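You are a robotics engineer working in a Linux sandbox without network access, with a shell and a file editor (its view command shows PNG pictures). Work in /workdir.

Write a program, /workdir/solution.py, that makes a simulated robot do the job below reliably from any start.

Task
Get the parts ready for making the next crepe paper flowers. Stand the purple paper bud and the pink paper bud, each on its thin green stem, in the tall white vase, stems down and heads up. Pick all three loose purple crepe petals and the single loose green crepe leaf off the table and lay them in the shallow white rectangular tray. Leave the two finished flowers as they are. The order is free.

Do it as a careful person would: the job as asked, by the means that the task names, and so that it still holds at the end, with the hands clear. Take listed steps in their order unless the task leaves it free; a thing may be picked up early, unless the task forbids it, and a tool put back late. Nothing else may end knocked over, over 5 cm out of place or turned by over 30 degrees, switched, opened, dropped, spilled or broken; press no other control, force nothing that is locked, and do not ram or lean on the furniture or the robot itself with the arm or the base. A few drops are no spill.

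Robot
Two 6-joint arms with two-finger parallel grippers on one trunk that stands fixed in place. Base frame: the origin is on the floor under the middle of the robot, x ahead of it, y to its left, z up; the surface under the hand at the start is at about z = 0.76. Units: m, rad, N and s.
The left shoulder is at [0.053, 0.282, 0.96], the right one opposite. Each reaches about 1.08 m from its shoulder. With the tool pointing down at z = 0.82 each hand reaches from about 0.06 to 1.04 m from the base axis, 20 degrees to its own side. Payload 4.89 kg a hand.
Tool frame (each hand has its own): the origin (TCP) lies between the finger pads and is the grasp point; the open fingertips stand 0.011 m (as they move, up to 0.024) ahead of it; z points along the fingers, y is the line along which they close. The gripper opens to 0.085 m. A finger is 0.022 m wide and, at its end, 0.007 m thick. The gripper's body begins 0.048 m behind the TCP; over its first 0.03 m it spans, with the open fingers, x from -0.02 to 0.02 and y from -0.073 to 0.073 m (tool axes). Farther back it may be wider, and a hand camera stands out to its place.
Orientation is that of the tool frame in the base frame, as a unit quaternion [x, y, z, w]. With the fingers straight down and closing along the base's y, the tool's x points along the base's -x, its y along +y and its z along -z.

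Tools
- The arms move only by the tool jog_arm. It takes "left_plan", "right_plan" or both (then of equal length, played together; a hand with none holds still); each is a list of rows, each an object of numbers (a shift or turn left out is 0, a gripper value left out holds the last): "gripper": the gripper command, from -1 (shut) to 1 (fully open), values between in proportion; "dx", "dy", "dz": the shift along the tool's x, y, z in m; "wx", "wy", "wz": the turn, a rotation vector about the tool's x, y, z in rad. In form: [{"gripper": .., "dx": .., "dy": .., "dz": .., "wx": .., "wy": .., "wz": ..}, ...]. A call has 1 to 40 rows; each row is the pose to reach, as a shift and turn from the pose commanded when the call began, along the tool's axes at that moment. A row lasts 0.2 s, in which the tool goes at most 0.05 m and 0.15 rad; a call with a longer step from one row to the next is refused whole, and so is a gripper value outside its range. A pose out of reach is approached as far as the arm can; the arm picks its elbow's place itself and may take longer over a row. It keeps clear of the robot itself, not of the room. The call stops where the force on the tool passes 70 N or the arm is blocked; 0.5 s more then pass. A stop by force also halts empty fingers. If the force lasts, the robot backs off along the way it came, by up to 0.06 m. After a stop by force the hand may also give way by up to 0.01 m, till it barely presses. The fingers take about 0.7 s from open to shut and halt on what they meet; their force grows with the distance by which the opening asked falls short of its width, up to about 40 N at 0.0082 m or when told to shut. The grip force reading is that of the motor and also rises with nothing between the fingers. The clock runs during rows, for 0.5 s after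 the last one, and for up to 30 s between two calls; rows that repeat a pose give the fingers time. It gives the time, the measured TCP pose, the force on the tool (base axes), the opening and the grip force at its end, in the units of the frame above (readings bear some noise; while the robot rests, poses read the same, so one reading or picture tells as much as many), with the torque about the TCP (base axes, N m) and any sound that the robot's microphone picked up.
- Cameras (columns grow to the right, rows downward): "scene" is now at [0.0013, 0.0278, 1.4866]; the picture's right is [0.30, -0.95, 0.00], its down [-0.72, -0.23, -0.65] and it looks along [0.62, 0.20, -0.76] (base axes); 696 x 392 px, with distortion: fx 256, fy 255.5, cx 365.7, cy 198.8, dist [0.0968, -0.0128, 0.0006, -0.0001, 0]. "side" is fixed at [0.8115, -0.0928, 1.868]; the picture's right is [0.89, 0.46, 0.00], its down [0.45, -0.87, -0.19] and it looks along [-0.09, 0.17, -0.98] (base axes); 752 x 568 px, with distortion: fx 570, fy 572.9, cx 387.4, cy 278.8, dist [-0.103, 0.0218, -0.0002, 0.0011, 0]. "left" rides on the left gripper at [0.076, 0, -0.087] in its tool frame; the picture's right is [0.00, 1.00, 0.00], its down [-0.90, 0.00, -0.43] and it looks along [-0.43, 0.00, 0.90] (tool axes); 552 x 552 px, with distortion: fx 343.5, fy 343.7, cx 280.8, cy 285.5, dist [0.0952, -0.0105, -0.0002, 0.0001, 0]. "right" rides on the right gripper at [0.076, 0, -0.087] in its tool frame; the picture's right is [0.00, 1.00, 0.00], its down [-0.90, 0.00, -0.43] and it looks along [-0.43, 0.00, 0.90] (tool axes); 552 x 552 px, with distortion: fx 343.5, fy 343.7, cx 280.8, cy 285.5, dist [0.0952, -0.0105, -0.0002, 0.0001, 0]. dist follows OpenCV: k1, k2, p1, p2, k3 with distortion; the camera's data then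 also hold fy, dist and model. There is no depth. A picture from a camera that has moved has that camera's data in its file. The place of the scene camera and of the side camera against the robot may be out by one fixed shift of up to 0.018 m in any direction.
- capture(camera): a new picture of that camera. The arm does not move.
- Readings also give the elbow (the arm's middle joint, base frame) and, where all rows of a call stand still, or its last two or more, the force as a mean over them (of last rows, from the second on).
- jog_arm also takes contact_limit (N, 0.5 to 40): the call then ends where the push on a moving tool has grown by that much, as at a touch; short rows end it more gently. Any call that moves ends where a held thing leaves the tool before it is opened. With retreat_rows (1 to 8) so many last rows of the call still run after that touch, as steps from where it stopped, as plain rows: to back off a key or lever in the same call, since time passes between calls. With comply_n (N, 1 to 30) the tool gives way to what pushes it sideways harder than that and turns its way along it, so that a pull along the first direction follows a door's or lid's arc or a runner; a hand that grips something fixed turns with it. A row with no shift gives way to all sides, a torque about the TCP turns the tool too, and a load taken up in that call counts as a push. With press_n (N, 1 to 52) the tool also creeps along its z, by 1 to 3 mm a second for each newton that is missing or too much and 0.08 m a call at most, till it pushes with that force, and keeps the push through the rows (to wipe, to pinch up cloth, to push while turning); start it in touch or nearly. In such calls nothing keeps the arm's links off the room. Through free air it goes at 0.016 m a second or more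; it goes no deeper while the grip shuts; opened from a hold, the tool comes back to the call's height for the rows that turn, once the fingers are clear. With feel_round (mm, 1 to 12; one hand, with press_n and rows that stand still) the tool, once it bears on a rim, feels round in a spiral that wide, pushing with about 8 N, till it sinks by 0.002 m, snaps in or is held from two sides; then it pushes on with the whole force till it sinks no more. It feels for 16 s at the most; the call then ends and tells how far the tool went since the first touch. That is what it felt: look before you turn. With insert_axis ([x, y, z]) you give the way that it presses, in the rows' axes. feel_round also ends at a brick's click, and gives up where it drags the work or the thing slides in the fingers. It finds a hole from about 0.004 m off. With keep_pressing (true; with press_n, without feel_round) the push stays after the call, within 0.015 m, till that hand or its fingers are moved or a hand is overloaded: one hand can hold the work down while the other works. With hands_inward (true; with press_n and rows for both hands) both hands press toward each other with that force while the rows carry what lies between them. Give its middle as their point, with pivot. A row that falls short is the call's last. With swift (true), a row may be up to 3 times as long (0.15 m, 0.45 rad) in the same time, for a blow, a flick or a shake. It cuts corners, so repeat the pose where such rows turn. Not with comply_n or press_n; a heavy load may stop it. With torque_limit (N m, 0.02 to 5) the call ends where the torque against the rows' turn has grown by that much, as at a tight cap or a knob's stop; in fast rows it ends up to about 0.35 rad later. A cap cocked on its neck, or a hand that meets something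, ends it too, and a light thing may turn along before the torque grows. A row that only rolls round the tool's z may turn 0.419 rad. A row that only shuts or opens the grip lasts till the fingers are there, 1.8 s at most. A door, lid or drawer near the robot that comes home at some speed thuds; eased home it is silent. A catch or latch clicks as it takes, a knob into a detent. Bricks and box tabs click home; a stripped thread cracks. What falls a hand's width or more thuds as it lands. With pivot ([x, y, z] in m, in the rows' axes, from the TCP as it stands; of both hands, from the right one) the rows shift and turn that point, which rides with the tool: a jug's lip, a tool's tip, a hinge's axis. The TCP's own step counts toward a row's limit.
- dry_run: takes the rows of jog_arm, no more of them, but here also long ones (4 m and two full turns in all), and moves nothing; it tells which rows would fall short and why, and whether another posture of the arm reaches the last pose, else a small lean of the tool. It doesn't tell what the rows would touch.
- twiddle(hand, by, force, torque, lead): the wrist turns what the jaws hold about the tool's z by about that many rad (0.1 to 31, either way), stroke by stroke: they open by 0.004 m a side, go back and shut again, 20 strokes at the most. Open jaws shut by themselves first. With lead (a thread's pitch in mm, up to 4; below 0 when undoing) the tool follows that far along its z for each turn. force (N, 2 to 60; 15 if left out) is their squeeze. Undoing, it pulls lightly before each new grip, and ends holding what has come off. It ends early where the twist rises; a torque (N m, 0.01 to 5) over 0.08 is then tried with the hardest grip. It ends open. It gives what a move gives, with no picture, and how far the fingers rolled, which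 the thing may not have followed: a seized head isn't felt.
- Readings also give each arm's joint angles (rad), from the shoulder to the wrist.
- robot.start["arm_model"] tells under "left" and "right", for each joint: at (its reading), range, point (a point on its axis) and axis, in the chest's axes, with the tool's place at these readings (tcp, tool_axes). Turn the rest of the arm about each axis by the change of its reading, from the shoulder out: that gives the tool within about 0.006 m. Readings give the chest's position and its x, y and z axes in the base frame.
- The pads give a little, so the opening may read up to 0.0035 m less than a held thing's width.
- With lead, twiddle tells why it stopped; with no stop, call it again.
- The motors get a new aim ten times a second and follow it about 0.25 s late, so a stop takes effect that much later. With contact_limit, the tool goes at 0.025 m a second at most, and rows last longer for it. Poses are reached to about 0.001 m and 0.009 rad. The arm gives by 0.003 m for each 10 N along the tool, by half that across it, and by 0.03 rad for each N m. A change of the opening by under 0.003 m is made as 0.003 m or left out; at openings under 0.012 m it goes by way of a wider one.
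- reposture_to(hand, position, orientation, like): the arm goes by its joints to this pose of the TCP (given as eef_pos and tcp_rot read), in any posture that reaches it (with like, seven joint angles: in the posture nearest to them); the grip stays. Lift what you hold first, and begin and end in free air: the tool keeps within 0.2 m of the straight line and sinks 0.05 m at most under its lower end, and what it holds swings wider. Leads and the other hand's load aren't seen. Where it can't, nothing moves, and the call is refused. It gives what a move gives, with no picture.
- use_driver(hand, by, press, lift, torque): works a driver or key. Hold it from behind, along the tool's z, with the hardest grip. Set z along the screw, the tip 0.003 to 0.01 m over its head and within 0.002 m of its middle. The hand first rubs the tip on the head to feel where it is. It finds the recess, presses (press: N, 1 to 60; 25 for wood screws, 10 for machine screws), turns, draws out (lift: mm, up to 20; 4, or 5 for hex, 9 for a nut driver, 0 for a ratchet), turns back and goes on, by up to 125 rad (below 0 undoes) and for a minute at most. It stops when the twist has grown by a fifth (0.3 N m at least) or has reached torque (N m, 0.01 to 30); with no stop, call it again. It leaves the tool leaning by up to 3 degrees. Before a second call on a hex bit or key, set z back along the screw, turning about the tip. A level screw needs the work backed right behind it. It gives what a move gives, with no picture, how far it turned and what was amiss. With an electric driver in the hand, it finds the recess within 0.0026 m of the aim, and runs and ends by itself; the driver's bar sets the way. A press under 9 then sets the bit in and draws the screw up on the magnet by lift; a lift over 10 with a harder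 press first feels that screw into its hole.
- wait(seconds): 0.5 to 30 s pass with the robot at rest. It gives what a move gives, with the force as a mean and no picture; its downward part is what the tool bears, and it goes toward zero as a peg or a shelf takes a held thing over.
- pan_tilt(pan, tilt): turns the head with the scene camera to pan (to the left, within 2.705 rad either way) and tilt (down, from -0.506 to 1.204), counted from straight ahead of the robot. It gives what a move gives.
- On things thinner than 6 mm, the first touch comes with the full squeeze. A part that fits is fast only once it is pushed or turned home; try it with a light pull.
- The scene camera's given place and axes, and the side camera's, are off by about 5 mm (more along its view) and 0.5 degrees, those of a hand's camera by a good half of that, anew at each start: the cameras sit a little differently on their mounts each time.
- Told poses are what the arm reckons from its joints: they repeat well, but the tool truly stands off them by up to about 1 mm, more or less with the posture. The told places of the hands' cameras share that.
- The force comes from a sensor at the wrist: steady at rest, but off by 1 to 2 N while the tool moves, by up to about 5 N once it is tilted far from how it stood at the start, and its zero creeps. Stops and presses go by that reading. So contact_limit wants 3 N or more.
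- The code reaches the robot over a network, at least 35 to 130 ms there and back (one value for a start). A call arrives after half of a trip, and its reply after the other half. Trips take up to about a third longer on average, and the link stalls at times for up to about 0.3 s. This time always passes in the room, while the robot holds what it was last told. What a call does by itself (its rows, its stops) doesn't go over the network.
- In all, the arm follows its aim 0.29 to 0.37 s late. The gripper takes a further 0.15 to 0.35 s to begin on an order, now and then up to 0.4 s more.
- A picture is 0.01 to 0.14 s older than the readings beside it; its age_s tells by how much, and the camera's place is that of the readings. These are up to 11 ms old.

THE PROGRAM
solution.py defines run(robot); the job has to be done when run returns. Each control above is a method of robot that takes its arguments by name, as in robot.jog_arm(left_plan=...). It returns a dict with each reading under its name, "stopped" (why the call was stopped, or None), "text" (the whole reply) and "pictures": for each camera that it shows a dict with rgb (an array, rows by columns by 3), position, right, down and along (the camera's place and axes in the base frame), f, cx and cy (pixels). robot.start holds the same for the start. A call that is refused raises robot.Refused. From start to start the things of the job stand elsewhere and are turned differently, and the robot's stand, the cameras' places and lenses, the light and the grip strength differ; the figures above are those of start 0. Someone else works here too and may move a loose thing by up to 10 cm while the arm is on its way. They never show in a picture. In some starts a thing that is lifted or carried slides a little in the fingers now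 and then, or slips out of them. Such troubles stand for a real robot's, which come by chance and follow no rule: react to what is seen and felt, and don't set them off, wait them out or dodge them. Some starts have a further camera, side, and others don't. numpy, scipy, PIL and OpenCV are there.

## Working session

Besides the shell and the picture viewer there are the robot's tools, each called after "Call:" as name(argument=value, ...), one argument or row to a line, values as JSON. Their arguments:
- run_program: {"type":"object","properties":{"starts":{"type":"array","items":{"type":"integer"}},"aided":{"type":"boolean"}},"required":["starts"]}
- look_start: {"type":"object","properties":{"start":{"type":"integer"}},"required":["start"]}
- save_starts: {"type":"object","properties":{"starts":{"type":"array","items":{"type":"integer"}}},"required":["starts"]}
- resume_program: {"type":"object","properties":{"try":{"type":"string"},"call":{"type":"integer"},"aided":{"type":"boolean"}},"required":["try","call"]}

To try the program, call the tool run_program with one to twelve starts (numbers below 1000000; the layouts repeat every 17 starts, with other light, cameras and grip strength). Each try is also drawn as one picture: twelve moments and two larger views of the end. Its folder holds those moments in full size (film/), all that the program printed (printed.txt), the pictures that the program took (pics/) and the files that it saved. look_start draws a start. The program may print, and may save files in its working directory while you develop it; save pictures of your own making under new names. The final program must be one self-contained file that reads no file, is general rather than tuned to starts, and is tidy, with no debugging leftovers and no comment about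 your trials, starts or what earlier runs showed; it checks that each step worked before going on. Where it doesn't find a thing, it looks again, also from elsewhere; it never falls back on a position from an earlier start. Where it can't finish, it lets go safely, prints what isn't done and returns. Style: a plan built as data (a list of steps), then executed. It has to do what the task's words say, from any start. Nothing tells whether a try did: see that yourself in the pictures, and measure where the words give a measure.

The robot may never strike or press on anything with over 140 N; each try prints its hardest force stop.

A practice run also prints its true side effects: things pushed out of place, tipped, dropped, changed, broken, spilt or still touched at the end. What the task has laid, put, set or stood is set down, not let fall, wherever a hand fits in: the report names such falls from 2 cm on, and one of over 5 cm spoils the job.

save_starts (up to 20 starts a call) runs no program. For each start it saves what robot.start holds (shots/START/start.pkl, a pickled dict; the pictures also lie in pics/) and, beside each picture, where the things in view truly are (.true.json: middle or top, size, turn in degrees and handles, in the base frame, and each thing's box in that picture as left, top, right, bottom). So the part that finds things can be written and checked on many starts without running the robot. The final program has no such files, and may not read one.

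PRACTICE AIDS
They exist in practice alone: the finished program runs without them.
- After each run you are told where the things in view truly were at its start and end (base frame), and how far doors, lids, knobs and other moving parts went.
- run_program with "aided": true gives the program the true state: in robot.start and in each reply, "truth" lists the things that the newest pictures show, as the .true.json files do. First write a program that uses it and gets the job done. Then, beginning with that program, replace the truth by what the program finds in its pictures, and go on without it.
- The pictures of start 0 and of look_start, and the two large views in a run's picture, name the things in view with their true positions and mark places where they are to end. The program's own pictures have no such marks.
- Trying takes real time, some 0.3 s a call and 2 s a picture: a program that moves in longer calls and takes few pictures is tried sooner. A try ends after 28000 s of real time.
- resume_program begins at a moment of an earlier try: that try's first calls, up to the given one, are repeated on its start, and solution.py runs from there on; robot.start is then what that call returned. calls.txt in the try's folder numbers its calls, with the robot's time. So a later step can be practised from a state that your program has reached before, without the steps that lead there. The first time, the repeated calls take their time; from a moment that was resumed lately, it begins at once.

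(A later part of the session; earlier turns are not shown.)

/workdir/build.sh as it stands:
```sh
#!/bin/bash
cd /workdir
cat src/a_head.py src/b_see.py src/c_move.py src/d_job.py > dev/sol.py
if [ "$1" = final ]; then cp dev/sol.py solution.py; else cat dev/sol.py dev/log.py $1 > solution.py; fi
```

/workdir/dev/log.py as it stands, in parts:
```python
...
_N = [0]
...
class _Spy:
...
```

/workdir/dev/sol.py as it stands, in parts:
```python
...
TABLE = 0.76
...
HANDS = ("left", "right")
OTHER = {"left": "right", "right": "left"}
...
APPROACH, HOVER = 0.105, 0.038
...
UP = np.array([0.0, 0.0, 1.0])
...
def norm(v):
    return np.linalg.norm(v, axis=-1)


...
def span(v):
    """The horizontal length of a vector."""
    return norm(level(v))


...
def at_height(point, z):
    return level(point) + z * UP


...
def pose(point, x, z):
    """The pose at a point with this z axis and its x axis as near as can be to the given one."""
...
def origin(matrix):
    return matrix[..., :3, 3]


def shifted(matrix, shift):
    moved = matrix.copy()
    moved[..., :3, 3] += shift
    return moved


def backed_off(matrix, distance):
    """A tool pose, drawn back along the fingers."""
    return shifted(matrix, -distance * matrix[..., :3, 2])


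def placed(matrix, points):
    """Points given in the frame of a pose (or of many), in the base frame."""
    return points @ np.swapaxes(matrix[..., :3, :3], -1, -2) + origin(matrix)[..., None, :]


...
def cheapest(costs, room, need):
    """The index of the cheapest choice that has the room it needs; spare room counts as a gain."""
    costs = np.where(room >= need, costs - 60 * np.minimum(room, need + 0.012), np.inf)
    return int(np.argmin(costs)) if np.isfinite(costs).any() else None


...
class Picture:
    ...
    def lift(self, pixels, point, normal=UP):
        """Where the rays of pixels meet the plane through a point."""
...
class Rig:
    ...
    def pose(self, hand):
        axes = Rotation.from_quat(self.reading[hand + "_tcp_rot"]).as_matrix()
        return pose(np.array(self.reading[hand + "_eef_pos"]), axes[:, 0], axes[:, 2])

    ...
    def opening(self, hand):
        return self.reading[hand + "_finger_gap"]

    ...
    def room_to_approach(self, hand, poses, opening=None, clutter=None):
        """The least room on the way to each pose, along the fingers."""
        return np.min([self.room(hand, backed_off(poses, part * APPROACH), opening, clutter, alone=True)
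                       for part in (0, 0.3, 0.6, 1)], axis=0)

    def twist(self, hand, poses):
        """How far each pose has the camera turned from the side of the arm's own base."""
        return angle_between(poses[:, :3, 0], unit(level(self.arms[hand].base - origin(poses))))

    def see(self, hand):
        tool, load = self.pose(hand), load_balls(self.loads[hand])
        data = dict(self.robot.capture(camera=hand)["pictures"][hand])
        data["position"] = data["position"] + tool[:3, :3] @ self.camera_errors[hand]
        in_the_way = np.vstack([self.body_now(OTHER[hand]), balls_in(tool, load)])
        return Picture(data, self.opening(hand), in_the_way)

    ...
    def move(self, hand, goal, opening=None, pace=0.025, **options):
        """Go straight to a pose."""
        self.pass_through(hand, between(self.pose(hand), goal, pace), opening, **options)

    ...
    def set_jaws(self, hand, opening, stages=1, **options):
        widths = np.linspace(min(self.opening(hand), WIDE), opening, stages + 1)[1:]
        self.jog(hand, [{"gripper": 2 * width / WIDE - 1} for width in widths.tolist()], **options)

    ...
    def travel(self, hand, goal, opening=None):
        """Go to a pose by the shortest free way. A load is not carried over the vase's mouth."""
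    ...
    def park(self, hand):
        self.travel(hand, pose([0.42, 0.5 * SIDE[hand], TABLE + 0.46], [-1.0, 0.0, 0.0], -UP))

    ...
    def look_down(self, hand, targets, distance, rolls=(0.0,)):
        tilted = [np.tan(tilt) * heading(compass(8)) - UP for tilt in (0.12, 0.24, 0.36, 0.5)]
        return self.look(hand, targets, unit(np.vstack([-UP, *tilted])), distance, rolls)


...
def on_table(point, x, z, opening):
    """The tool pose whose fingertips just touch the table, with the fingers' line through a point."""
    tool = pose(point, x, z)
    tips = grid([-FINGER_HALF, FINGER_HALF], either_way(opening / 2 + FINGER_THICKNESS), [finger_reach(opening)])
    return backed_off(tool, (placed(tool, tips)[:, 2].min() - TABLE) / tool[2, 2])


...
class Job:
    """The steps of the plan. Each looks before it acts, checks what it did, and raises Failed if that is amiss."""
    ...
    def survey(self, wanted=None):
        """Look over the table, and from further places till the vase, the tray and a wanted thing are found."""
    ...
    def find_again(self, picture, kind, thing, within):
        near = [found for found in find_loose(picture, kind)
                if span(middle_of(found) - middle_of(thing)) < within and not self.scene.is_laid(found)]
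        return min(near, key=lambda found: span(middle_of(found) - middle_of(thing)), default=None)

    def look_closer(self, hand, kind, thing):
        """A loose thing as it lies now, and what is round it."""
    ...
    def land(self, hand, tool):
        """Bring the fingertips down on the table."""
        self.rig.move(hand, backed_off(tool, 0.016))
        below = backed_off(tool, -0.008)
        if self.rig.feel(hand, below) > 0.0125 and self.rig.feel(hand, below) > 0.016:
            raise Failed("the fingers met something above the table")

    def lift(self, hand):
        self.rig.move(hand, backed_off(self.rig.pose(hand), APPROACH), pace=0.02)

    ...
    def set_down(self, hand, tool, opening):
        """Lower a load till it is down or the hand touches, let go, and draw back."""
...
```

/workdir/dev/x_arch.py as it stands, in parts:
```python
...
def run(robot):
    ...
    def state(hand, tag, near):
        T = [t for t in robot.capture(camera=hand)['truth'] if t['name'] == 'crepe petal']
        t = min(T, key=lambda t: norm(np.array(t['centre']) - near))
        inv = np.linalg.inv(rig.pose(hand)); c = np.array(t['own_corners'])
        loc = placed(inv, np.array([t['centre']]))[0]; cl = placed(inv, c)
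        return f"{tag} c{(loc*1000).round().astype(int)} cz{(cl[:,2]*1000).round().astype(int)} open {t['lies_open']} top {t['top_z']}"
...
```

View /tmp/m.png

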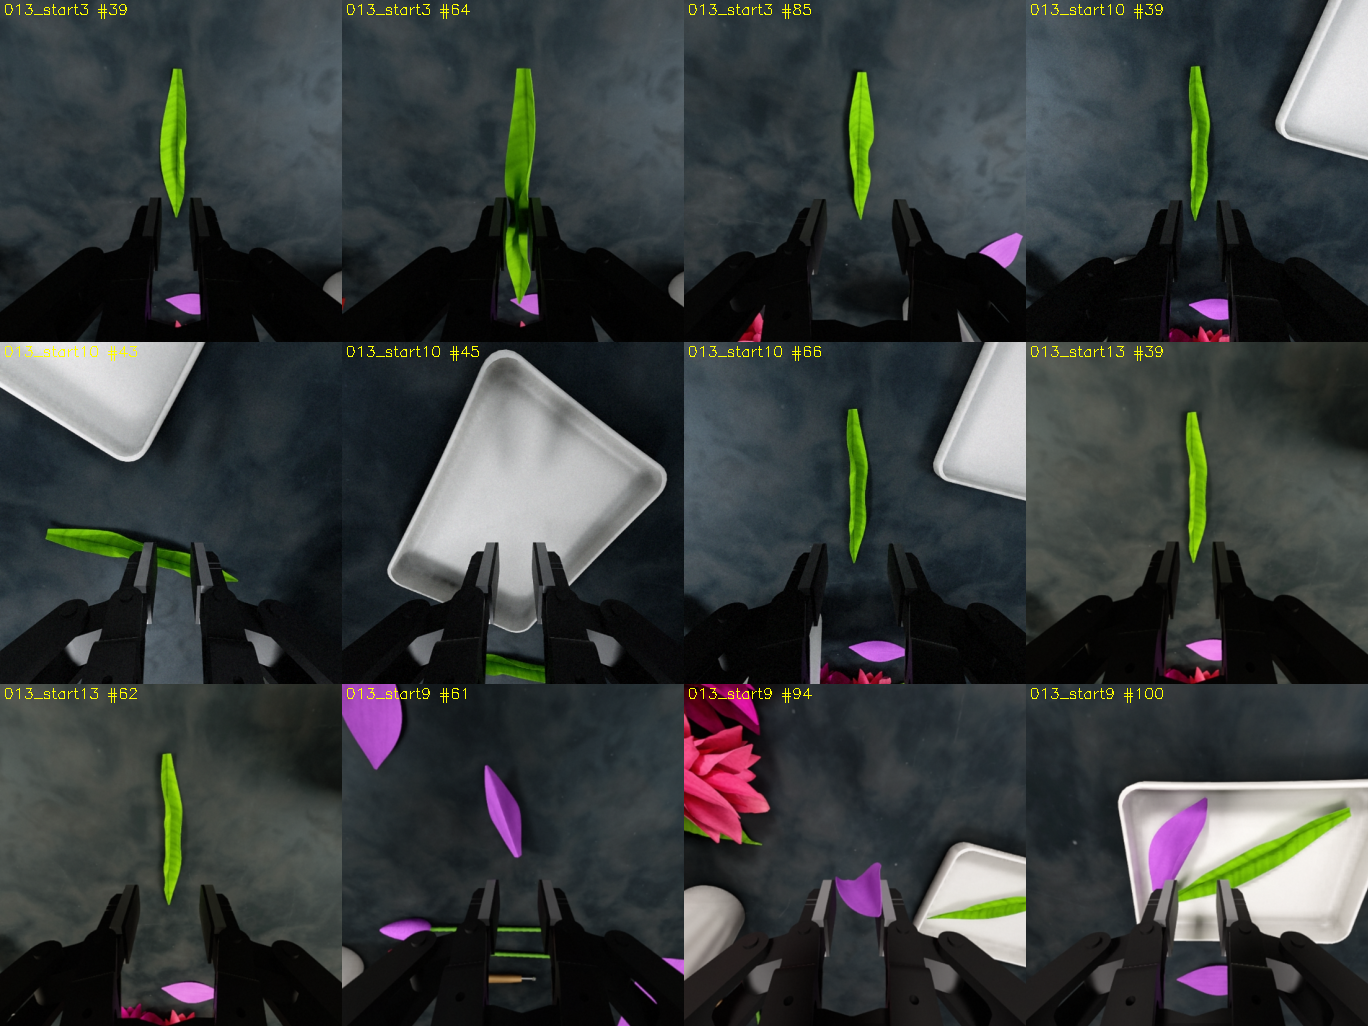

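```bash
cd /workdir && cat > dev/x_end.py <<'E'


# ---- experiment: end pinches
def run(robot):
    import random
    robot = _Spy(robot)
    job = Job(robot); rig = job.rig
    job.survey()
    def state(hand, tag, near, kind):
        T = [t for t in robot.capture(camera=hand)['truth'] if t['name'] == 'crepe ' + kind]
        t = min(T, key=lambda t: norm(np.array(t['centre']) - near))
        inv = np.linalg.inv(rig.pose(hand)); c = np.array(t['own_corners'])
        loc = placed(inv, np.array([t['centre']]))[0]
        return f"{tag}#{_N[0]} c{(loc*1000).round().astype(int)} open {t['lies_open']} top {t['top_z']}"
    petals = sorted(job.scene.loose['petal'], key=lambda p: -p.middle[1])[:2]
    modes = ['a8base', 'a14base', 'a14tip', 'b25base', 'b25tip', 'b32base']
    random.shuffle(modes)
    for kind, piece, mode in zip(['petal', 'petal', 'leaf'], petals + job.scene.loose['leaf'][:1], modes):
        hand = min(HANDS, key=lambda hand: span(piece.middle - rig.arms[hand].base))
        rig.park(OTHER[hand])
        out = [f'{kind} {mode}']
        try:
            piece, clutter = job.look_closer(hand, kind, piece)
            al = (piece.outline - piece.middle) @ piece.axis; ac = (piece.outline - piece.middle) @ np.cross(UP, piece.axis)
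            w = [np.ptp(ac[s * al > piece.length / 2 - 0.004]) for s in (1, -1)]
            s = 1 if (w[0] > w[1]) == mode.endswith('base') else -1
            axis = s * piece.axis
            end = at_height(piece.outline[s * al > piece.length / 2 - 0.004].mean(axis=0), TABLE) + 0.0015 * axis
            n = int(''.join(c for c in mode if c.isdigit())) / 1000
            if mode[0] == 'a': spot, x, opening = end - n * axis, axis, 0.05
            else: spot, x, opening = end - (n / 2 - 0.003) * axis, np.cross(UP, axis), n
            poses = np.array([on_table(spot, sg * x, -UP, opening) for sg in (1, -1)])
            tool = poses[cheapest(rig.twist(hand, poses), rig.room_to_approach(hand, poses, opening, clutter), -0.005)]
            rig.travel(hand, backed_off(tool, APPROACH), opening)
            closer = job.find_again(rig.see(hand), kind, piece, 0.012)
            if closer is not None: tool = shifted(tool, closer.middle - piece.middle)
            job.land(hand, tool)
            rig.set_jaws(hand, 0.0, stages=2, press_n=4)
            out.append(f"w {np.round(w,3)} F {rig.reading[hand+'_contact_force'][2]} gap {rig.opening(hand)}")
            low = rig.pose(hand)
            try:
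                job.lift(hand); high = rig.pose(hand)
                out.append(state(hand, 'lifted', origin(high), kind))
                rig.move(hand, shifted(high, 0.1 * UP), pace=0.04); rig.move(hand, high, pace=0.04)
                out.append(state(hand, 'shaken', origin(high), kind))
                job.set_down(hand, shifted(low, 0.006 * UP), 0.03)
            except Failed as e:
                out.append(str(e)[:120]); job.lift(hand)
            rig.look_down(hand, piece.middle[None], 0.3)
            out.append(state(hand, 'laid', origin(low), kind))
        except (Failed, TypeError, IndexError, ValueError) as e: out.append(repr(e))
        print(' | '.join(out))
E
./build.sh dev/x_end.py
```

```text
(no output)
```

Call:
run_program(
  starts=[0,2,5,7,11,12],
  aided=true,
)

```text
start 0: the program ran to its end; ended at 110 s after 67 calls; force stops 0; side effects: none; picture: runs/014_start0/film.png
truly, at the start (base frame, m): paper bud middle [0.934, 0.126, 0.767], turned -88.0 degrees; tall vase middle [0.99, -0.079, 0.855], turned -103.0 degrees; paper bud middle [0.975, 0.131, 0.767], turned -91.0 degrees; crepe petal middle [0.887, -0.214, 0.761], its own corners [[0.874, -0.189, 0.762], [0.868, -0.229, 0.762], [0.903, -0.233, 0.762], [0.905, -0.192, 0.762]], 100% lying open; petal tray middle [0.484, 0.07, 0.771], turned -147.0 degrees; crepe petal middle [0.717, 0.032, 0.761], its own corners [[0.691, 0.021, 0.762], [0.731, 0.011, 0.762], [0.737, 0.047, 0.762], [0.696, 0.052, 0.761]], 100% lying open; crepe petal middle [0.813, 0.156, 0.761], its own corners [[0.791, 0.138, 0.762], [0.831, 0.14, 0.762], [0.828, 0.175, 0.762], [0.788, 0.17, 0.761]], 100% lying open; crepe leaf middle [0.65, -0.25, 0.762], its own corners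 [[0.607, -0.264, 0.76], [0.681, -0.263, 0.76], [0.68, -0.236, 0.766], [0.607, -0.24, 0.766]], 100% lying open
truly, at the end (base frame, m): paper bud middle [0.934, 0.126, 0.767], turned -88.0 degrees; tall vase middle [0.99, -0.079, 0.855], turned -103.0 degrees; paper bud middle [0.975, 0.131, 0.767], turned -91.0 degrees; crepe petal middle [0.887, -0.214, 0.761], its own corners [[0.874, -0.189, 0.762], [0.868, -0.229, 0.762], [0.903, -0.233, 0.762], [0.905, -0.192, 0.762]], 100% lying open; petal tray middle [0.484, 0.07, 0.771], turned -147.0 degrees; crepe petal middle [0.723, 0.03, 0.761], its own corners [[0.697, 0.019, 0.761], [0.737, 0.01, 0.762], [0.743, 0.045, 0.762], [0.703, 0.05, 0.762]], 100% lying open; crepe petal middle [0.807, 0.156, 0.761], its own corners [[0.785, 0.137, 0.761], [0.825, 0.14, 0.762], [0.822, 0.176, 0.762], [0.781, 0.169, 0.762]], 100% lying open; crepe leaf middle [0.649, -0.255, 0.765], its own corners [[0.608, -0.27, 0.76], [0.68, -0.262, 0.77], [0.679, -0.245, 0.774], [0.605, -0.247, 0.768]], 96% lying open; magenta paper flower middle [1.056, -0.324, 0.793], turned -90.0 degrees; glue gun middle [0.863, -0.488, 0.821], turned -90.0 degrees; pink paper flower middle [1.075, -0.261, 0.792], turned -90.0 degrees; glue gun trigger middle [0.88, -0.488, 0.795], turned to -0.0 degrees (shut 0.0, open 18.0)
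truly, parts that move: glue gun switch turns from -12 (shut) to 12 (open) degrees: -12 at the start, -12 to -12 on the way, -12 at the end; glue gun trigger turns from 0 (shut) to 18 (open) degrees: -0 at the start, -0 to -0 on the way, -0 at the end; wire stand turns from 0 (shut) to 95 (open) degrees: 0.1 at the start, 0.1 to 0.1 on the way, 0.1 at the end; pliers handle turns from 0 (shut) to 24 (open) degrees: 12 at the start, 12 to 12 on the way, 12 at the end
petal b32base | w [0.007 0.014] F 4.2 gap 0.0 | lifted#18 c[  0  31 127] open 1.0 top 0.763 | shaken#21 c[ -1  30 128] open 1.0 top 0.763 | laid#28 c[ 26  -1 208] open 1.0 top 0.763
petal b25tip | w [0.013 0.007] F 3.5 gap 0.0 | lifted#37 c[ -1 -24 127] open 1.0 top 0.763 | shaken#40 c[ -1 -24 127] open 1.0 top 0.763 | laid#47 c[ 16   2 206] open 1.0 top 0.763
leaf a14tip | w [0.006 0.01 ] F 2.8 gap 0.0015 | lifted#57 c[64 -2 18] open 0.76 top 0.885 | shaken#60 c[65 -2 18] open 0.76 top 0.884 | laid#67 c[ 28  -1 205] open 0.96 top 0.774

start 2: the program ran to its end; ended at 112 s after 74 calls; force stops 0; side effects: none; picture: runs/014_start2/film.png
truly, at the start (base frame, m): paper bud middle [0.884, 0.026, 0.767], turned -88.0 degrees; tall vase middle [0.735, -0.237, 0.855], turned -89.0 degrees; paper bud middle [0.925, 0.031, 0.767], turned -91.0 degrees; crepe petal middle [0.837, -0.314, 0.761], its own corners [[0.824, -0.289, 0.762], [0.818, -0.329, 0.762], [0.853, -0.333, 0.762], [0.855, -0.292, 0.762]], 100% lying open; petal tray middle [0.475, -0.082, 0.771], turned -18.0 degrees; crepe petal middle [0.667, -0.068, 0.761], its own corners [[0.641, -0.079, 0.762], [0.681, -0.089, 0.762], [0.687, -0.053, 0.762], [0.646, -0.048, 0.761]], 100% lying open; crepe petal middle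 [0.763, 0.056, 0.761], its own corners [[0.741, 0.038, 0.762], [0.781, 0.04, 0.762], [0.778, 0.075, 0.762], [0.738, 0.07, 0.761]], 100% lying open; crepe leaf middle [0.6, -0.35, 0.762], its own corners [[0.557, -0.364, 0.76], [0.631, -0.363, 0.76], [0.63, -0.336, 0.766], [0.557, -0.34, 0.766]], 100% lying open
truly, at the end (base frame, m): paper bud middle [0.884, 0.026, 0.767], turned -88.0 degrees; tall vase middle [0.735, -0.237, 0.855], turned -89.0 degrees; paper bud middle [0.925, 0.031, 0.767], turned -91.0 degrees; crepe petal middle [0.837, -0.314, 0.761], its own corners [[0.824, -0.289, 0.762], [0.818, -0.329, 0.762], [0.853, -0.333, 0.762], [0.855, -0.292, 0.762]], 100% lying open; petal tray middle [0.475, -0.082, 0.771], turned -18.0 degrees; crepe petal middle [0.664, -0.068, 0.761], its own corners [[0.638, -0.079, 0.761], [0.678, -0.088, 0.762], [0.684, -0.053, 0.762], [0.644, -0.048, 0.762]], 100% lying open; crepe petal middle [0.76, 0.063, 0.769], its own corners [[0.742, 0.048, 0.775], [0.78, 0.056, 0.764], [0.777, 0.072, 0.762], [0.738, 0.077, 0.768]], 79% lying open; crepe leaf middle [0.608, -0.349, 0.762], its own corners [[0.566, -0.362, 0.762], [0.639, -0.363, 0.761], [0.639, -0.334, 0.764], [0.565, -0.337, 0.764]], 100% lying open; glue gun switch middle [0.773, -0.572, 0.797], turned to -12.0 degrees (shut -12.0, open 12.0); magenta paper flower middle [1.006, -0.424, 0.793], turned -90.0 degrees; glue gun middle [0.813, -0.588, 0.821], turned -90.0 degrees; pink paper flower middle [1.025, -0.361, 0.792], turned -90.0 degrees; glue gun trigger middle [0.83, -0.588, 0.795], turned to -0.0 degrees (shut 0.0, open 18.0)
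truly, parts that move: glue gun switch turns from -12 (shut) to 12 (open) degrees: -12 at the start, -12 to -12 on the way, -12 at the end; glue gun trigger turns from 0 (shut) to 18 (open) degrees: -0 at the start, -0 to -0 on the way, -0 at the end; wire stand turns from 0 (shut) to 95 (open) degrees: 0.1 at the start, 0.1 to 0.1 on the way, 0.1 at the end; pliers handle turns from 0 (shut) to 24 (open) degrees: 12 at the start, 12 to 12 on the way, 12 at the end
petal a14tip | w [0.007 0.014] F 3.1 gap 0.0021 | lifted#18 c[33  6 14] open 0.64 top 0.886 | shaken#21 c[32  7 14] open 0.67 top 0.886 | laid#28 c[ 33   5 201] open 0.79 top 0.779
petal b25base | w [0.014 0.007] F 3.3 gap 0.001 | lifted#39 c[ -2 -32 128] open 1.0 top 0.763 | shaken#42 c[ -1 -32 128] open 1.0 top 0.763 | laid#51 c[ 26   1 207] open 1.0 top 0.763
leaf b25tip | w [0.006 0.012] F 5.4 gap 0.001 | lifted#62 c[ -1  63 127] open 1.0 top 0.766 | shaken#65 c[ -1  64 127] open 1.0 top 0.766 | laid#74 c[ 14   0 205] open 1.0 top 0.766

start 5: the program ran to its end; ended at 106 s after 77 calls; force stops 0; side effects: none; picture: runs/014_start5/film.png
truly, at the start (base frame, m): paper bud middle [0.834, 0.176, 0.767], turned -88.0 degrees; tall vase middle [0.657, -0.103, 0.855], turned -37.0 degrees; paper bud middle [0.875, 0.181, 0.767], turned -91.0 degrees; crepe petal middle [0.787, -0.164, 0.761], its own corners [[0.774, -0.139, 0.762], [0.768, -0.179, 0.762], [0.803, -0.183, 0.762], [0.805, -0.142, 0.762]], 100% lying open; petal tray middle [0.417, 0.156, 0.771], turned -35.0 degrees; crepe petal middle [0.617, 0.082, 0.761], its own corners [[0.591, 0.07, 0.762], [0.631, 0.061, 0.762], [0.637, 0.097, 0.762], [0.596, 0.102, 0.761]], 100% lying open; crepe petal middle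 [0.713, 0.206, 0.761], its own corners [[0.691, 0.188, 0.762], [0.732, 0.189, 0.762], [0.728, 0.225, 0.762], [0.688, 0.22, 0.761]], 100% lying open; crepe leaf middle [0.55, -0.2, 0.762], its own corners [[0.507, -0.214, 0.76], [0.581, -0.214, 0.76], [0.58, -0.186, 0.766], [0.507, -0.19, 0.766]], 100% lying open
truly, at the end (base frame, m): paper bud middle [0.834, 0.176, 0.767], turned -88.0 degrees; tall vase middle [0.657, -0.103, 0.855], turned -37.0 degrees; paper bud middle [0.875, 0.181, 0.767], turned -91.0 degrees; crepe petal middle [0.787, -0.164, 0.761], its own corners [[0.774, -0.139, 0.762], [0.768, -0.179, 0.762], [0.803, -0.183, 0.762], [0.805, -0.142, 0.762]], 100% lying open; petal tray middle [0.417, 0.156, 0.771], turned -35.0 degrees; crepe petal middle [0.617, 0.085, 0.761], its own corners [[0.591, 0.077, 0.762], [0.629, 0.062, 0.762], [0.641, 0.096, 0.761], [0.602, 0.107, 0.761]], 100% lying open; crepe petal middle [0.718, 0.206, 0.773], its own corners [[0.696, 0.196, 0.767], [0.736, 0.199, 0.764], [0.731, 0.22, 0.764], [0.694, 0.205, 0.767]], 62% lying open; crepe leaf middle [0.534, -0.202, 0.761], its own corners [[0.491, -0.215, 0.763], [0.565, -0.215, 0.765], [0.565, -0.187, 0.762], [0.491, -0.19, 0.761]], 100% lying open; glue gun switch middle [0.723, -0.422, 0.797], turned to -12.0 degrees (shut -12.0, open 12.0); magenta paper flower middle [0.956, -0.274, 0.793], turned -90.0 degrees; pink paper flower middle [0.975, -0.211, 0.792], turned -90.0 degrees; glue gun middle [0.763, -0.438, 0.821], turned -90.0 degrees; glue gun trigger middle [0.78, -0.438, 0.795], turned to -0.0 degrees (shut 0.0, open 18.0); wire stand middle [0.833, -0.438, 0.766], turned to 0.1 degrees (shut 0.0, open 95.0)
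truly, parts that move: glue gun switch turns from -12 (shut) to 12 (open) degrees: -12 at the start, -12 to -12 on the way, -12 at the end; glue gun trigger turns from 0 (shut) to 18 (open) degrees: -0 at the start, -0 to -0 on the way, -0 at the end; top right bits cabinet drawer slides from 0 (shut) to 94 (open) mm: 0 at the start, 0 to 0 on the way, 0 at the end; wire stand turns from 0 (shut) to 95 (open) degrees: 0.1 at the start, 0.1 to 0.1 on the way, 0.1 at the end
petal a8base | w [0.007 0.014] F 5.2 gap 0.0015 | lifted#19 c[-35   0   5] open 0.4 top 0.907 | shaken#22 c[-36   1   5] open 0.39 top 0.907 | laid#29 c[ 21   6 195] open 0.62 top 0.783
petal b25tip | w [0.014 0.007] F 3.1 gap 0.0015 | lifted#40 c[  2 -31  26] open 1.0 top 0.871 | shaken#43 c[  2 -30  27] open 1.0 top 0.871 | laid#52 c[ 27   7 208] open 1.0 top 0.768
leaf b32base | w [0.006 0.011] F 3.4 gap 0.0 | lifted#65 c[  1 -52 128] open 1.0 top 0.766 | shaken#68 c[  1 -53 128] open 1.0 top 0.766 | laid#77 c[ 39   6 210] open 1.0 top 0.766

start 7: the program ran to its end; ended at 109 s after 72 calls; force stops 0; side effects: none; picture: runs/014_start7/film.png
truly, at the start (base frame, m): paper bud middle [0.934, 0.126, 0.767], turned -88.0 degrees; tall vase middle [0.791, -0.155, 0.855], turned 172.0 degrees; paper bud middle [0.975, 0.131, 0.767], turned -91.0 degrees; crepe petal middle [0.887, -0.214, 0.761], its own corners [[0.874, -0.189, 0.762], [0.868, -0.229, 0.762], [0.903, -0.233, 0.762], [0.905, -0.192, 0.762]], 100% lying open; petal tray middle [0.558, 0.065, 0.771], turned 111.0 degrees; crepe petal middle [0.717, 0.032, 0.761], its own corners [[0.691, 0.021, 0.762], [0.731, 0.011, 0.762], [0.737, 0.047, 0.762], [0.696, 0.052, 0.761]], 100% lying open; crepe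 petal middle [0.813, 0.156, 0.761], its own corners [[0.791, 0.138, 0.762], [0.831, 0.14, 0.762], [0.828, 0.175, 0.762], [0.788, 0.17, 0.761]], 100% lying open; crepe leaf middle [0.65, -0.25, 0.762], its own corners [[0.607, -0.264, 0.76], [0.681, -0.263, 0.76], [0.68, -0.236, 0.766], [0.607, -0.24, 0.766]], 100% lying open
truly, at the end (base frame, m): paper bud middle [0.934, 0.126, 0.767], turned -88.0 degrees; tall vase middle [0.791, -0.155, 0.855], turned 172.0 degrees; paper bud middle [0.975, 0.131, 0.767], turned -91.0 degrees; crepe petal middle [0.887, -0.214, 0.761], its own corners [[0.874, -0.189, 0.762], [0.868, -0.229, 0.762], [0.903, -0.233, 0.762], [0.905, -0.192, 0.762]], 100% lying open; petal tray middle [0.558, 0.065, 0.771], turned 111.0 degrees; crepe petal middle [0.721, 0.038, 0.773], its own corners [[0.697, 0.034, 0.767], [0.737, 0.027, 0.764], [0.737, 0.048, 0.764], [0.697, 0.043, 0.767]], 59% lying open; crepe petal middle [0.82, 0.157, 0.761], its own corners [[0.797, 0.139, 0.761], [0.838, 0.14, 0.762], [0.835, 0.176, 0.762], [0.795, 0.171, 0.761]], 100% lying open; crepe leaf middle [0.651, -0.255, 0.765], its own corners [[0.609, -0.269, 0.76], [0.682, -0.266, 0.765], [0.681, -0.241, 0.77], [0.607, -0.245, 0.766]], 100% lying open; glue gun switch middle [0.823, -0.472, 0.797], turned to -12.0 degrees (shut -12.0, open 12.0); magenta paper flower middle [1.056, -0.324, 0.793], turned -90.0 degrees; pink paper flower middle [1.075, -0.261, 0.792], turned -90.0 degrees; glue gun middle [0.863, -0.488, 0.821], turned -90.0 degrees; glue gun trigger middle [0.88, -0.488, 0.795], turned to -0.0 degrees (shut 0.0, open 18.0); wire stand middle [0.933, -0.488, 0.766], turned to 0.1 degrees (shut 0.0, open 95.0)
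truly, parts that move: glue gun switch turns from -12 (shut) to 12 (open) degrees: -12 at the start, -12 to -12 on the way, -12 at the end; glue gun trigger turns from 0 (shut) to 18 (open) degrees: -0 at the start, -0 to -0 on the way, -0 at the end; wire stand turns from 0 (shut) to 95 (open) degrees: 0.1 at the start, 0.1 to 0.1 on the way, 0.1 at the end; pliers handle turns from 0 (shut) to 24 (open) degrees: 12 at the start, 12 to 12 on the way, 12 at the end
petal b25tip | w [0.007 0.013] F 4.1 gap 0.0016 | lifted#18 c[ -1 -27 128] open 1.0 top 0.763 | shaken#21 c[ -1 -27 128] open 1.0 top 0.763 | laid#28 c[ 18   1 207] open 1.0 top 0.763
petal a8base | w [0.014 0.006] F 3.3 gap 0.002 | lifted#37 c[-35   0   7] open 0.39 top 0.904 | shaken#40 c[-35   1   7] open 0.4 top 0.903 | laid#48 c[ 26   6 195] open 0.59 top 0.783
leaf a14tip | w [0.006 0.01 ] F 5.1 gap 0.0016 | lifted#60 c[65 -2  6] open 1.0 top 0.908 | shaken#63 c[65 -2  5] open 1.0 top 0.908 | laid#72 c[ 29  -2 204] open 1.0 top 0.777

start 11: the program ran to its end; ended at 103 s after 72 calls; force stops 0; side effects: none; picture: runs/014_start11/film.png
truly, at the start (base frame, m): paper bud middle [0.884, 0.026, 0.767], turned -88.0 degrees; tall vase middle [0.698, -0.195, 0.855], turned -32.0 degrees; paper bud middle [0.925, 0.031, 0.767], turned -91.0 degrees; crepe petal middle [0.837, -0.314, 0.761], its own corners [[0.824, -0.289, 0.762], [0.818, -0.329, 0.762], [0.853, -0.333, 0.762], [0.855, -0.292, 0.762]], 100% lying open; petal tray middle [0.502, 0.059, 0.771], turned 3.0 degrees; crepe petal middle [0.667, -0.068, 0.761], its own corners [[0.641, -0.079, 0.762], [0.681, -0.089, 0.762], [0.687, -0.053, 0.762], [0.646, -0.048, 0.761]], 100% lying open; crepe petal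 middle [0.763, 0.056, 0.761], its own corners [[0.741, 0.038, 0.762], [0.781, 0.04, 0.762], [0.778, 0.075, 0.762], [0.738, 0.07, 0.761]], 100% lying open; crepe leaf middle [0.6, -0.35, 0.762], its own corners [[0.557, -0.364, 0.76], [0.631, -0.363, 0.76], [0.63, -0.336, 0.766], [0.557, -0.34, 0.766]], 100% lying open
truly, at the end (base frame, m): paper bud middle [0.884, 0.026, 0.767], turned -88.0 degrees; tall vase middle [0.698, -0.195, 0.855], turned -32.0 degrees; paper bud middle [0.925, 0.031, 0.767], turned -91.0 degrees; crepe petal middle [0.837, -0.314, 0.761], its own corners [[0.824, -0.289, 0.762], [0.818, -0.329, 0.762], [0.853, -0.333, 0.762], [0.855, -0.292, 0.762]], 100% lying open; petal tray middle [0.502, 0.059, 0.771], turned 3.0 degrees; crepe petal middle [0.662, -0.063, 0.767], its own corners [[0.638, -0.07, 0.766], [0.677, -0.07, 0.761], [0.682, -0.059, 0.76], [0.646, -0.042, 0.764]], 80% lying open; crepe petal middle [0.765, 0.057, 0.774], its own corners [[0.741, 0.053, 0.767], [0.781, 0.051, 0.764], [0.78, 0.066, 0.764], [0.741, 0.058, 0.767]], 50% lying open; crepe leaf middle [0.588, -0.351, 0.762], its own corners [[0.545, -0.365, 0.761], [0.619, -0.365, 0.762], [0.618, -0.337, 0.765], [0.544, -0.34, 0.764]], 100% lying open; glue gun switch middle [0.773, -0.572, 0.797], turned to -12.0 degrees (shut -12.0, open 12.0); magenta paper flower middle [1.006, -0.424, 0.793], turned -90.0 degrees; glue gun middle [0.813, -0.588, 0.821], turned -90.0 degrees; pink paper flower middle [1.025, -0.361, 0.792], turned -90.0 degrees; glue gun trigger middle [0.83, -0.588, 0.795], turned to -0.0 degrees (shut 0.0, open 18.0); wire stand middle [0.883, -0.588, 0.766], turned to 0.1 degrees (shut 0.0, open 95.0)
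truly, parts that move: glue gun switch turns from -12 (shut) to 12 (open) degrees: -12 at the start, -12 to -12 on the way, -12 at the end; glue gun trigger turns from 0 (shut) to 18 (open) degrees: -0 at the start, -0 to -0 on the way, -0 at the end; wire stand turns from 0 (shut) to 95 (open) degrees: 0.1 at the start, 0.1 to 0.1 on the way, 0.1 at the end
petal a14base | w [0.007 0.013] F 2.7 gap 0.0016 | lifted#18 c[-28   1   9] open 0.31 top 0.887 | shaken#21 c[-28   1   9] open 0.34 top 0.888 | laid#28 c[ 28   6 195] open 0.5 top 0.784
petal a14tip | w [0.013 0.007] F 5.1 gap 0.002 | lifted#39 c[28  2  7] open 0.49 top 0.901 | shaken#42 c[28  1  7] open 0.47 top 0.902 | laid#51 c[ 28   1 202] open 0.8 top 0.777
leaf b25base | w [0.006 0.01 ] F 1.9 gap 0.0 | lifted#61 c[  1 -64 127] open 1.0 top 0.764 | shaken#64 c[  0 -65 127] open 1.0 top 0.764 | laid#72 c[ 34  -3 208] open 1.0 top 0.766

start 12: the program ran to its end; ended at 118 s after 73 calls; force stops 0; side effects: none; picture: runs/014_start12/film.png
truly, at the start (base frame, m): paper bud middle [0.884, 0.076, 0.767], turned -88.0 degrees; tall vase middle [0.68, -0.151, 0.855], turned 149.0 degrees; paper bud middle [0.925, 0.081, 0.767], turned -91.0 degrees; crepe petal middle [0.837, -0.264, 0.761], its own corners [[0.824, -0.239, 0.762], [0.818, -0.279, 0.762], [0.853, -0.283, 0.762], [0.855, -0.242, 0.762]], 100% lying open; petal tray middle [0.427, 0.141, 0.771], turned 22.0 degrees; crepe petal middle [0.667, -0.018, 0.761], its own corners [[0.641, -0.03, 0.762], [0.681, -0.039, 0.762], [0.687, -0.003, 0.762], [0.646, 0.002, 0.761]], 100% lying open; crepe petal middle [0.763, 0.106, 0.761], its own corners [[0.741, 0.088, 0.762], [0.781, 0.089, 0.762], [0.778, 0.125, 0.762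], [0.738, 0.12, 0.761]], 100% lying open; crepe leaf middle [0.6, -0.3, 0.762], its own corners [[0.557, -0.314, 0.76], [0.631, -0.314, 0.76], [0.63, -0.286, 0.766], [0.556, -0.29, 0.766]], 100% lying open
truly, at the end (base frame, m): paper bud middle [0.884, 0.076, 0.767], turned -88.0 degrees; tall vase middle [0.68, -0.151, 0.855], turned 149.0 degrees; paper bud middle [0.925, 0.081, 0.767], turned -91.0 degrees; crepe petal middle [0.837, -0.264, 0.761], its own corners [[0.824, -0.239, 0.762], [0.818, -0.279, 0.762], [0.853, -0.283, 0.762], [0.855, -0.242, 0.762]], 100% lying open; petal tray middle [0.427, 0.141, 0.771], turned 22.0 degrees; crepe petal middle [0.674, -0.02, 0.761], its own corners [[0.648, -0.031, 0.762], [0.688, -0.04, 0.762], [0.694, -0.005, 0.762], [0.654, 0.0, 0.762]], 100% lying open; crepe petal middle [0.763, 0.105, 0.761], its own corners [[0.74, 0.088, 0.762], [0.781, 0.088, 0.762], [0.779, 0.124, 0.762], [0.738, 0.119, 0.761]], 100% lying open; crepe leaf middle [0.59, -0.3, 0.761], its own corners [[0.547, -0.314, 0.763], [0.621, -0.312, 0.765], [0.62, -0.284, 0.762], [0.546, -0.289, 0.761]], 100% lying open; magenta paper flower middle [1.006, -0.374, 0.793], turned -90.0 degrees; glue gun middle [0.813, -0.538, 0.821], turned -90.0 degrees; pink paper flower middle [1.025, -0.311, 0.792], turned -90.0 degrees; glue gun trigger middle [0.83, -0.538, 0.795], turned to -0.0 degrees (shut 0.0, open 18.0); wire stand middle [0.883, -0.538, 0.766], turned to 0.1 degrees (shut 0.0, open 95.0)
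truly, parts that move: glue gun trigger turns from 0 (shut) to 18 (open) degrees: -0 at the start, -0 to -0 on the way, -0 at the end; glue gun switch turns from -12 (shut) to 12 (open) degrees: -12 at the start, -12 to -12 on the way, -12 at the end; wire stand turns from 0 (shut) to 95 (open) degrees: 0.1 at the start, 0.1 to 0.1 on the way, 0.1 at the end
petal b32base | w [0.007 0.012] F 3.9 gap 0.0 | lifted#18 c[  0  30 128] open 1.0 top 0.763 | shaken#21 c[ -1  30 128] open 1.0 top 0.763 | laid#28 c[ 26  -1 209] open 1.0 top 0.763
petal b25tip | w [0.013 0.007] F 3.1 gap 0.0 | lifted#40 c[ -1 -27 126] open 1.0 top 0.763 | shaken#43 c[ -1 -27 127] open 1.0 top 0.763 | laid#52 c[ 20  -5 207] open 1.0 top 0.763
leaf b25base | w [0.006 0.01 ] F 3.3 gap 0.0 | lifted#62 c[  1 -63 127] open 1.0 top 0.766 | shaken#65 c[  0 -63 127] open 1.0 top 0.766 | laid#73 c[ 32   4 210] open 1.0 top 0.766
```

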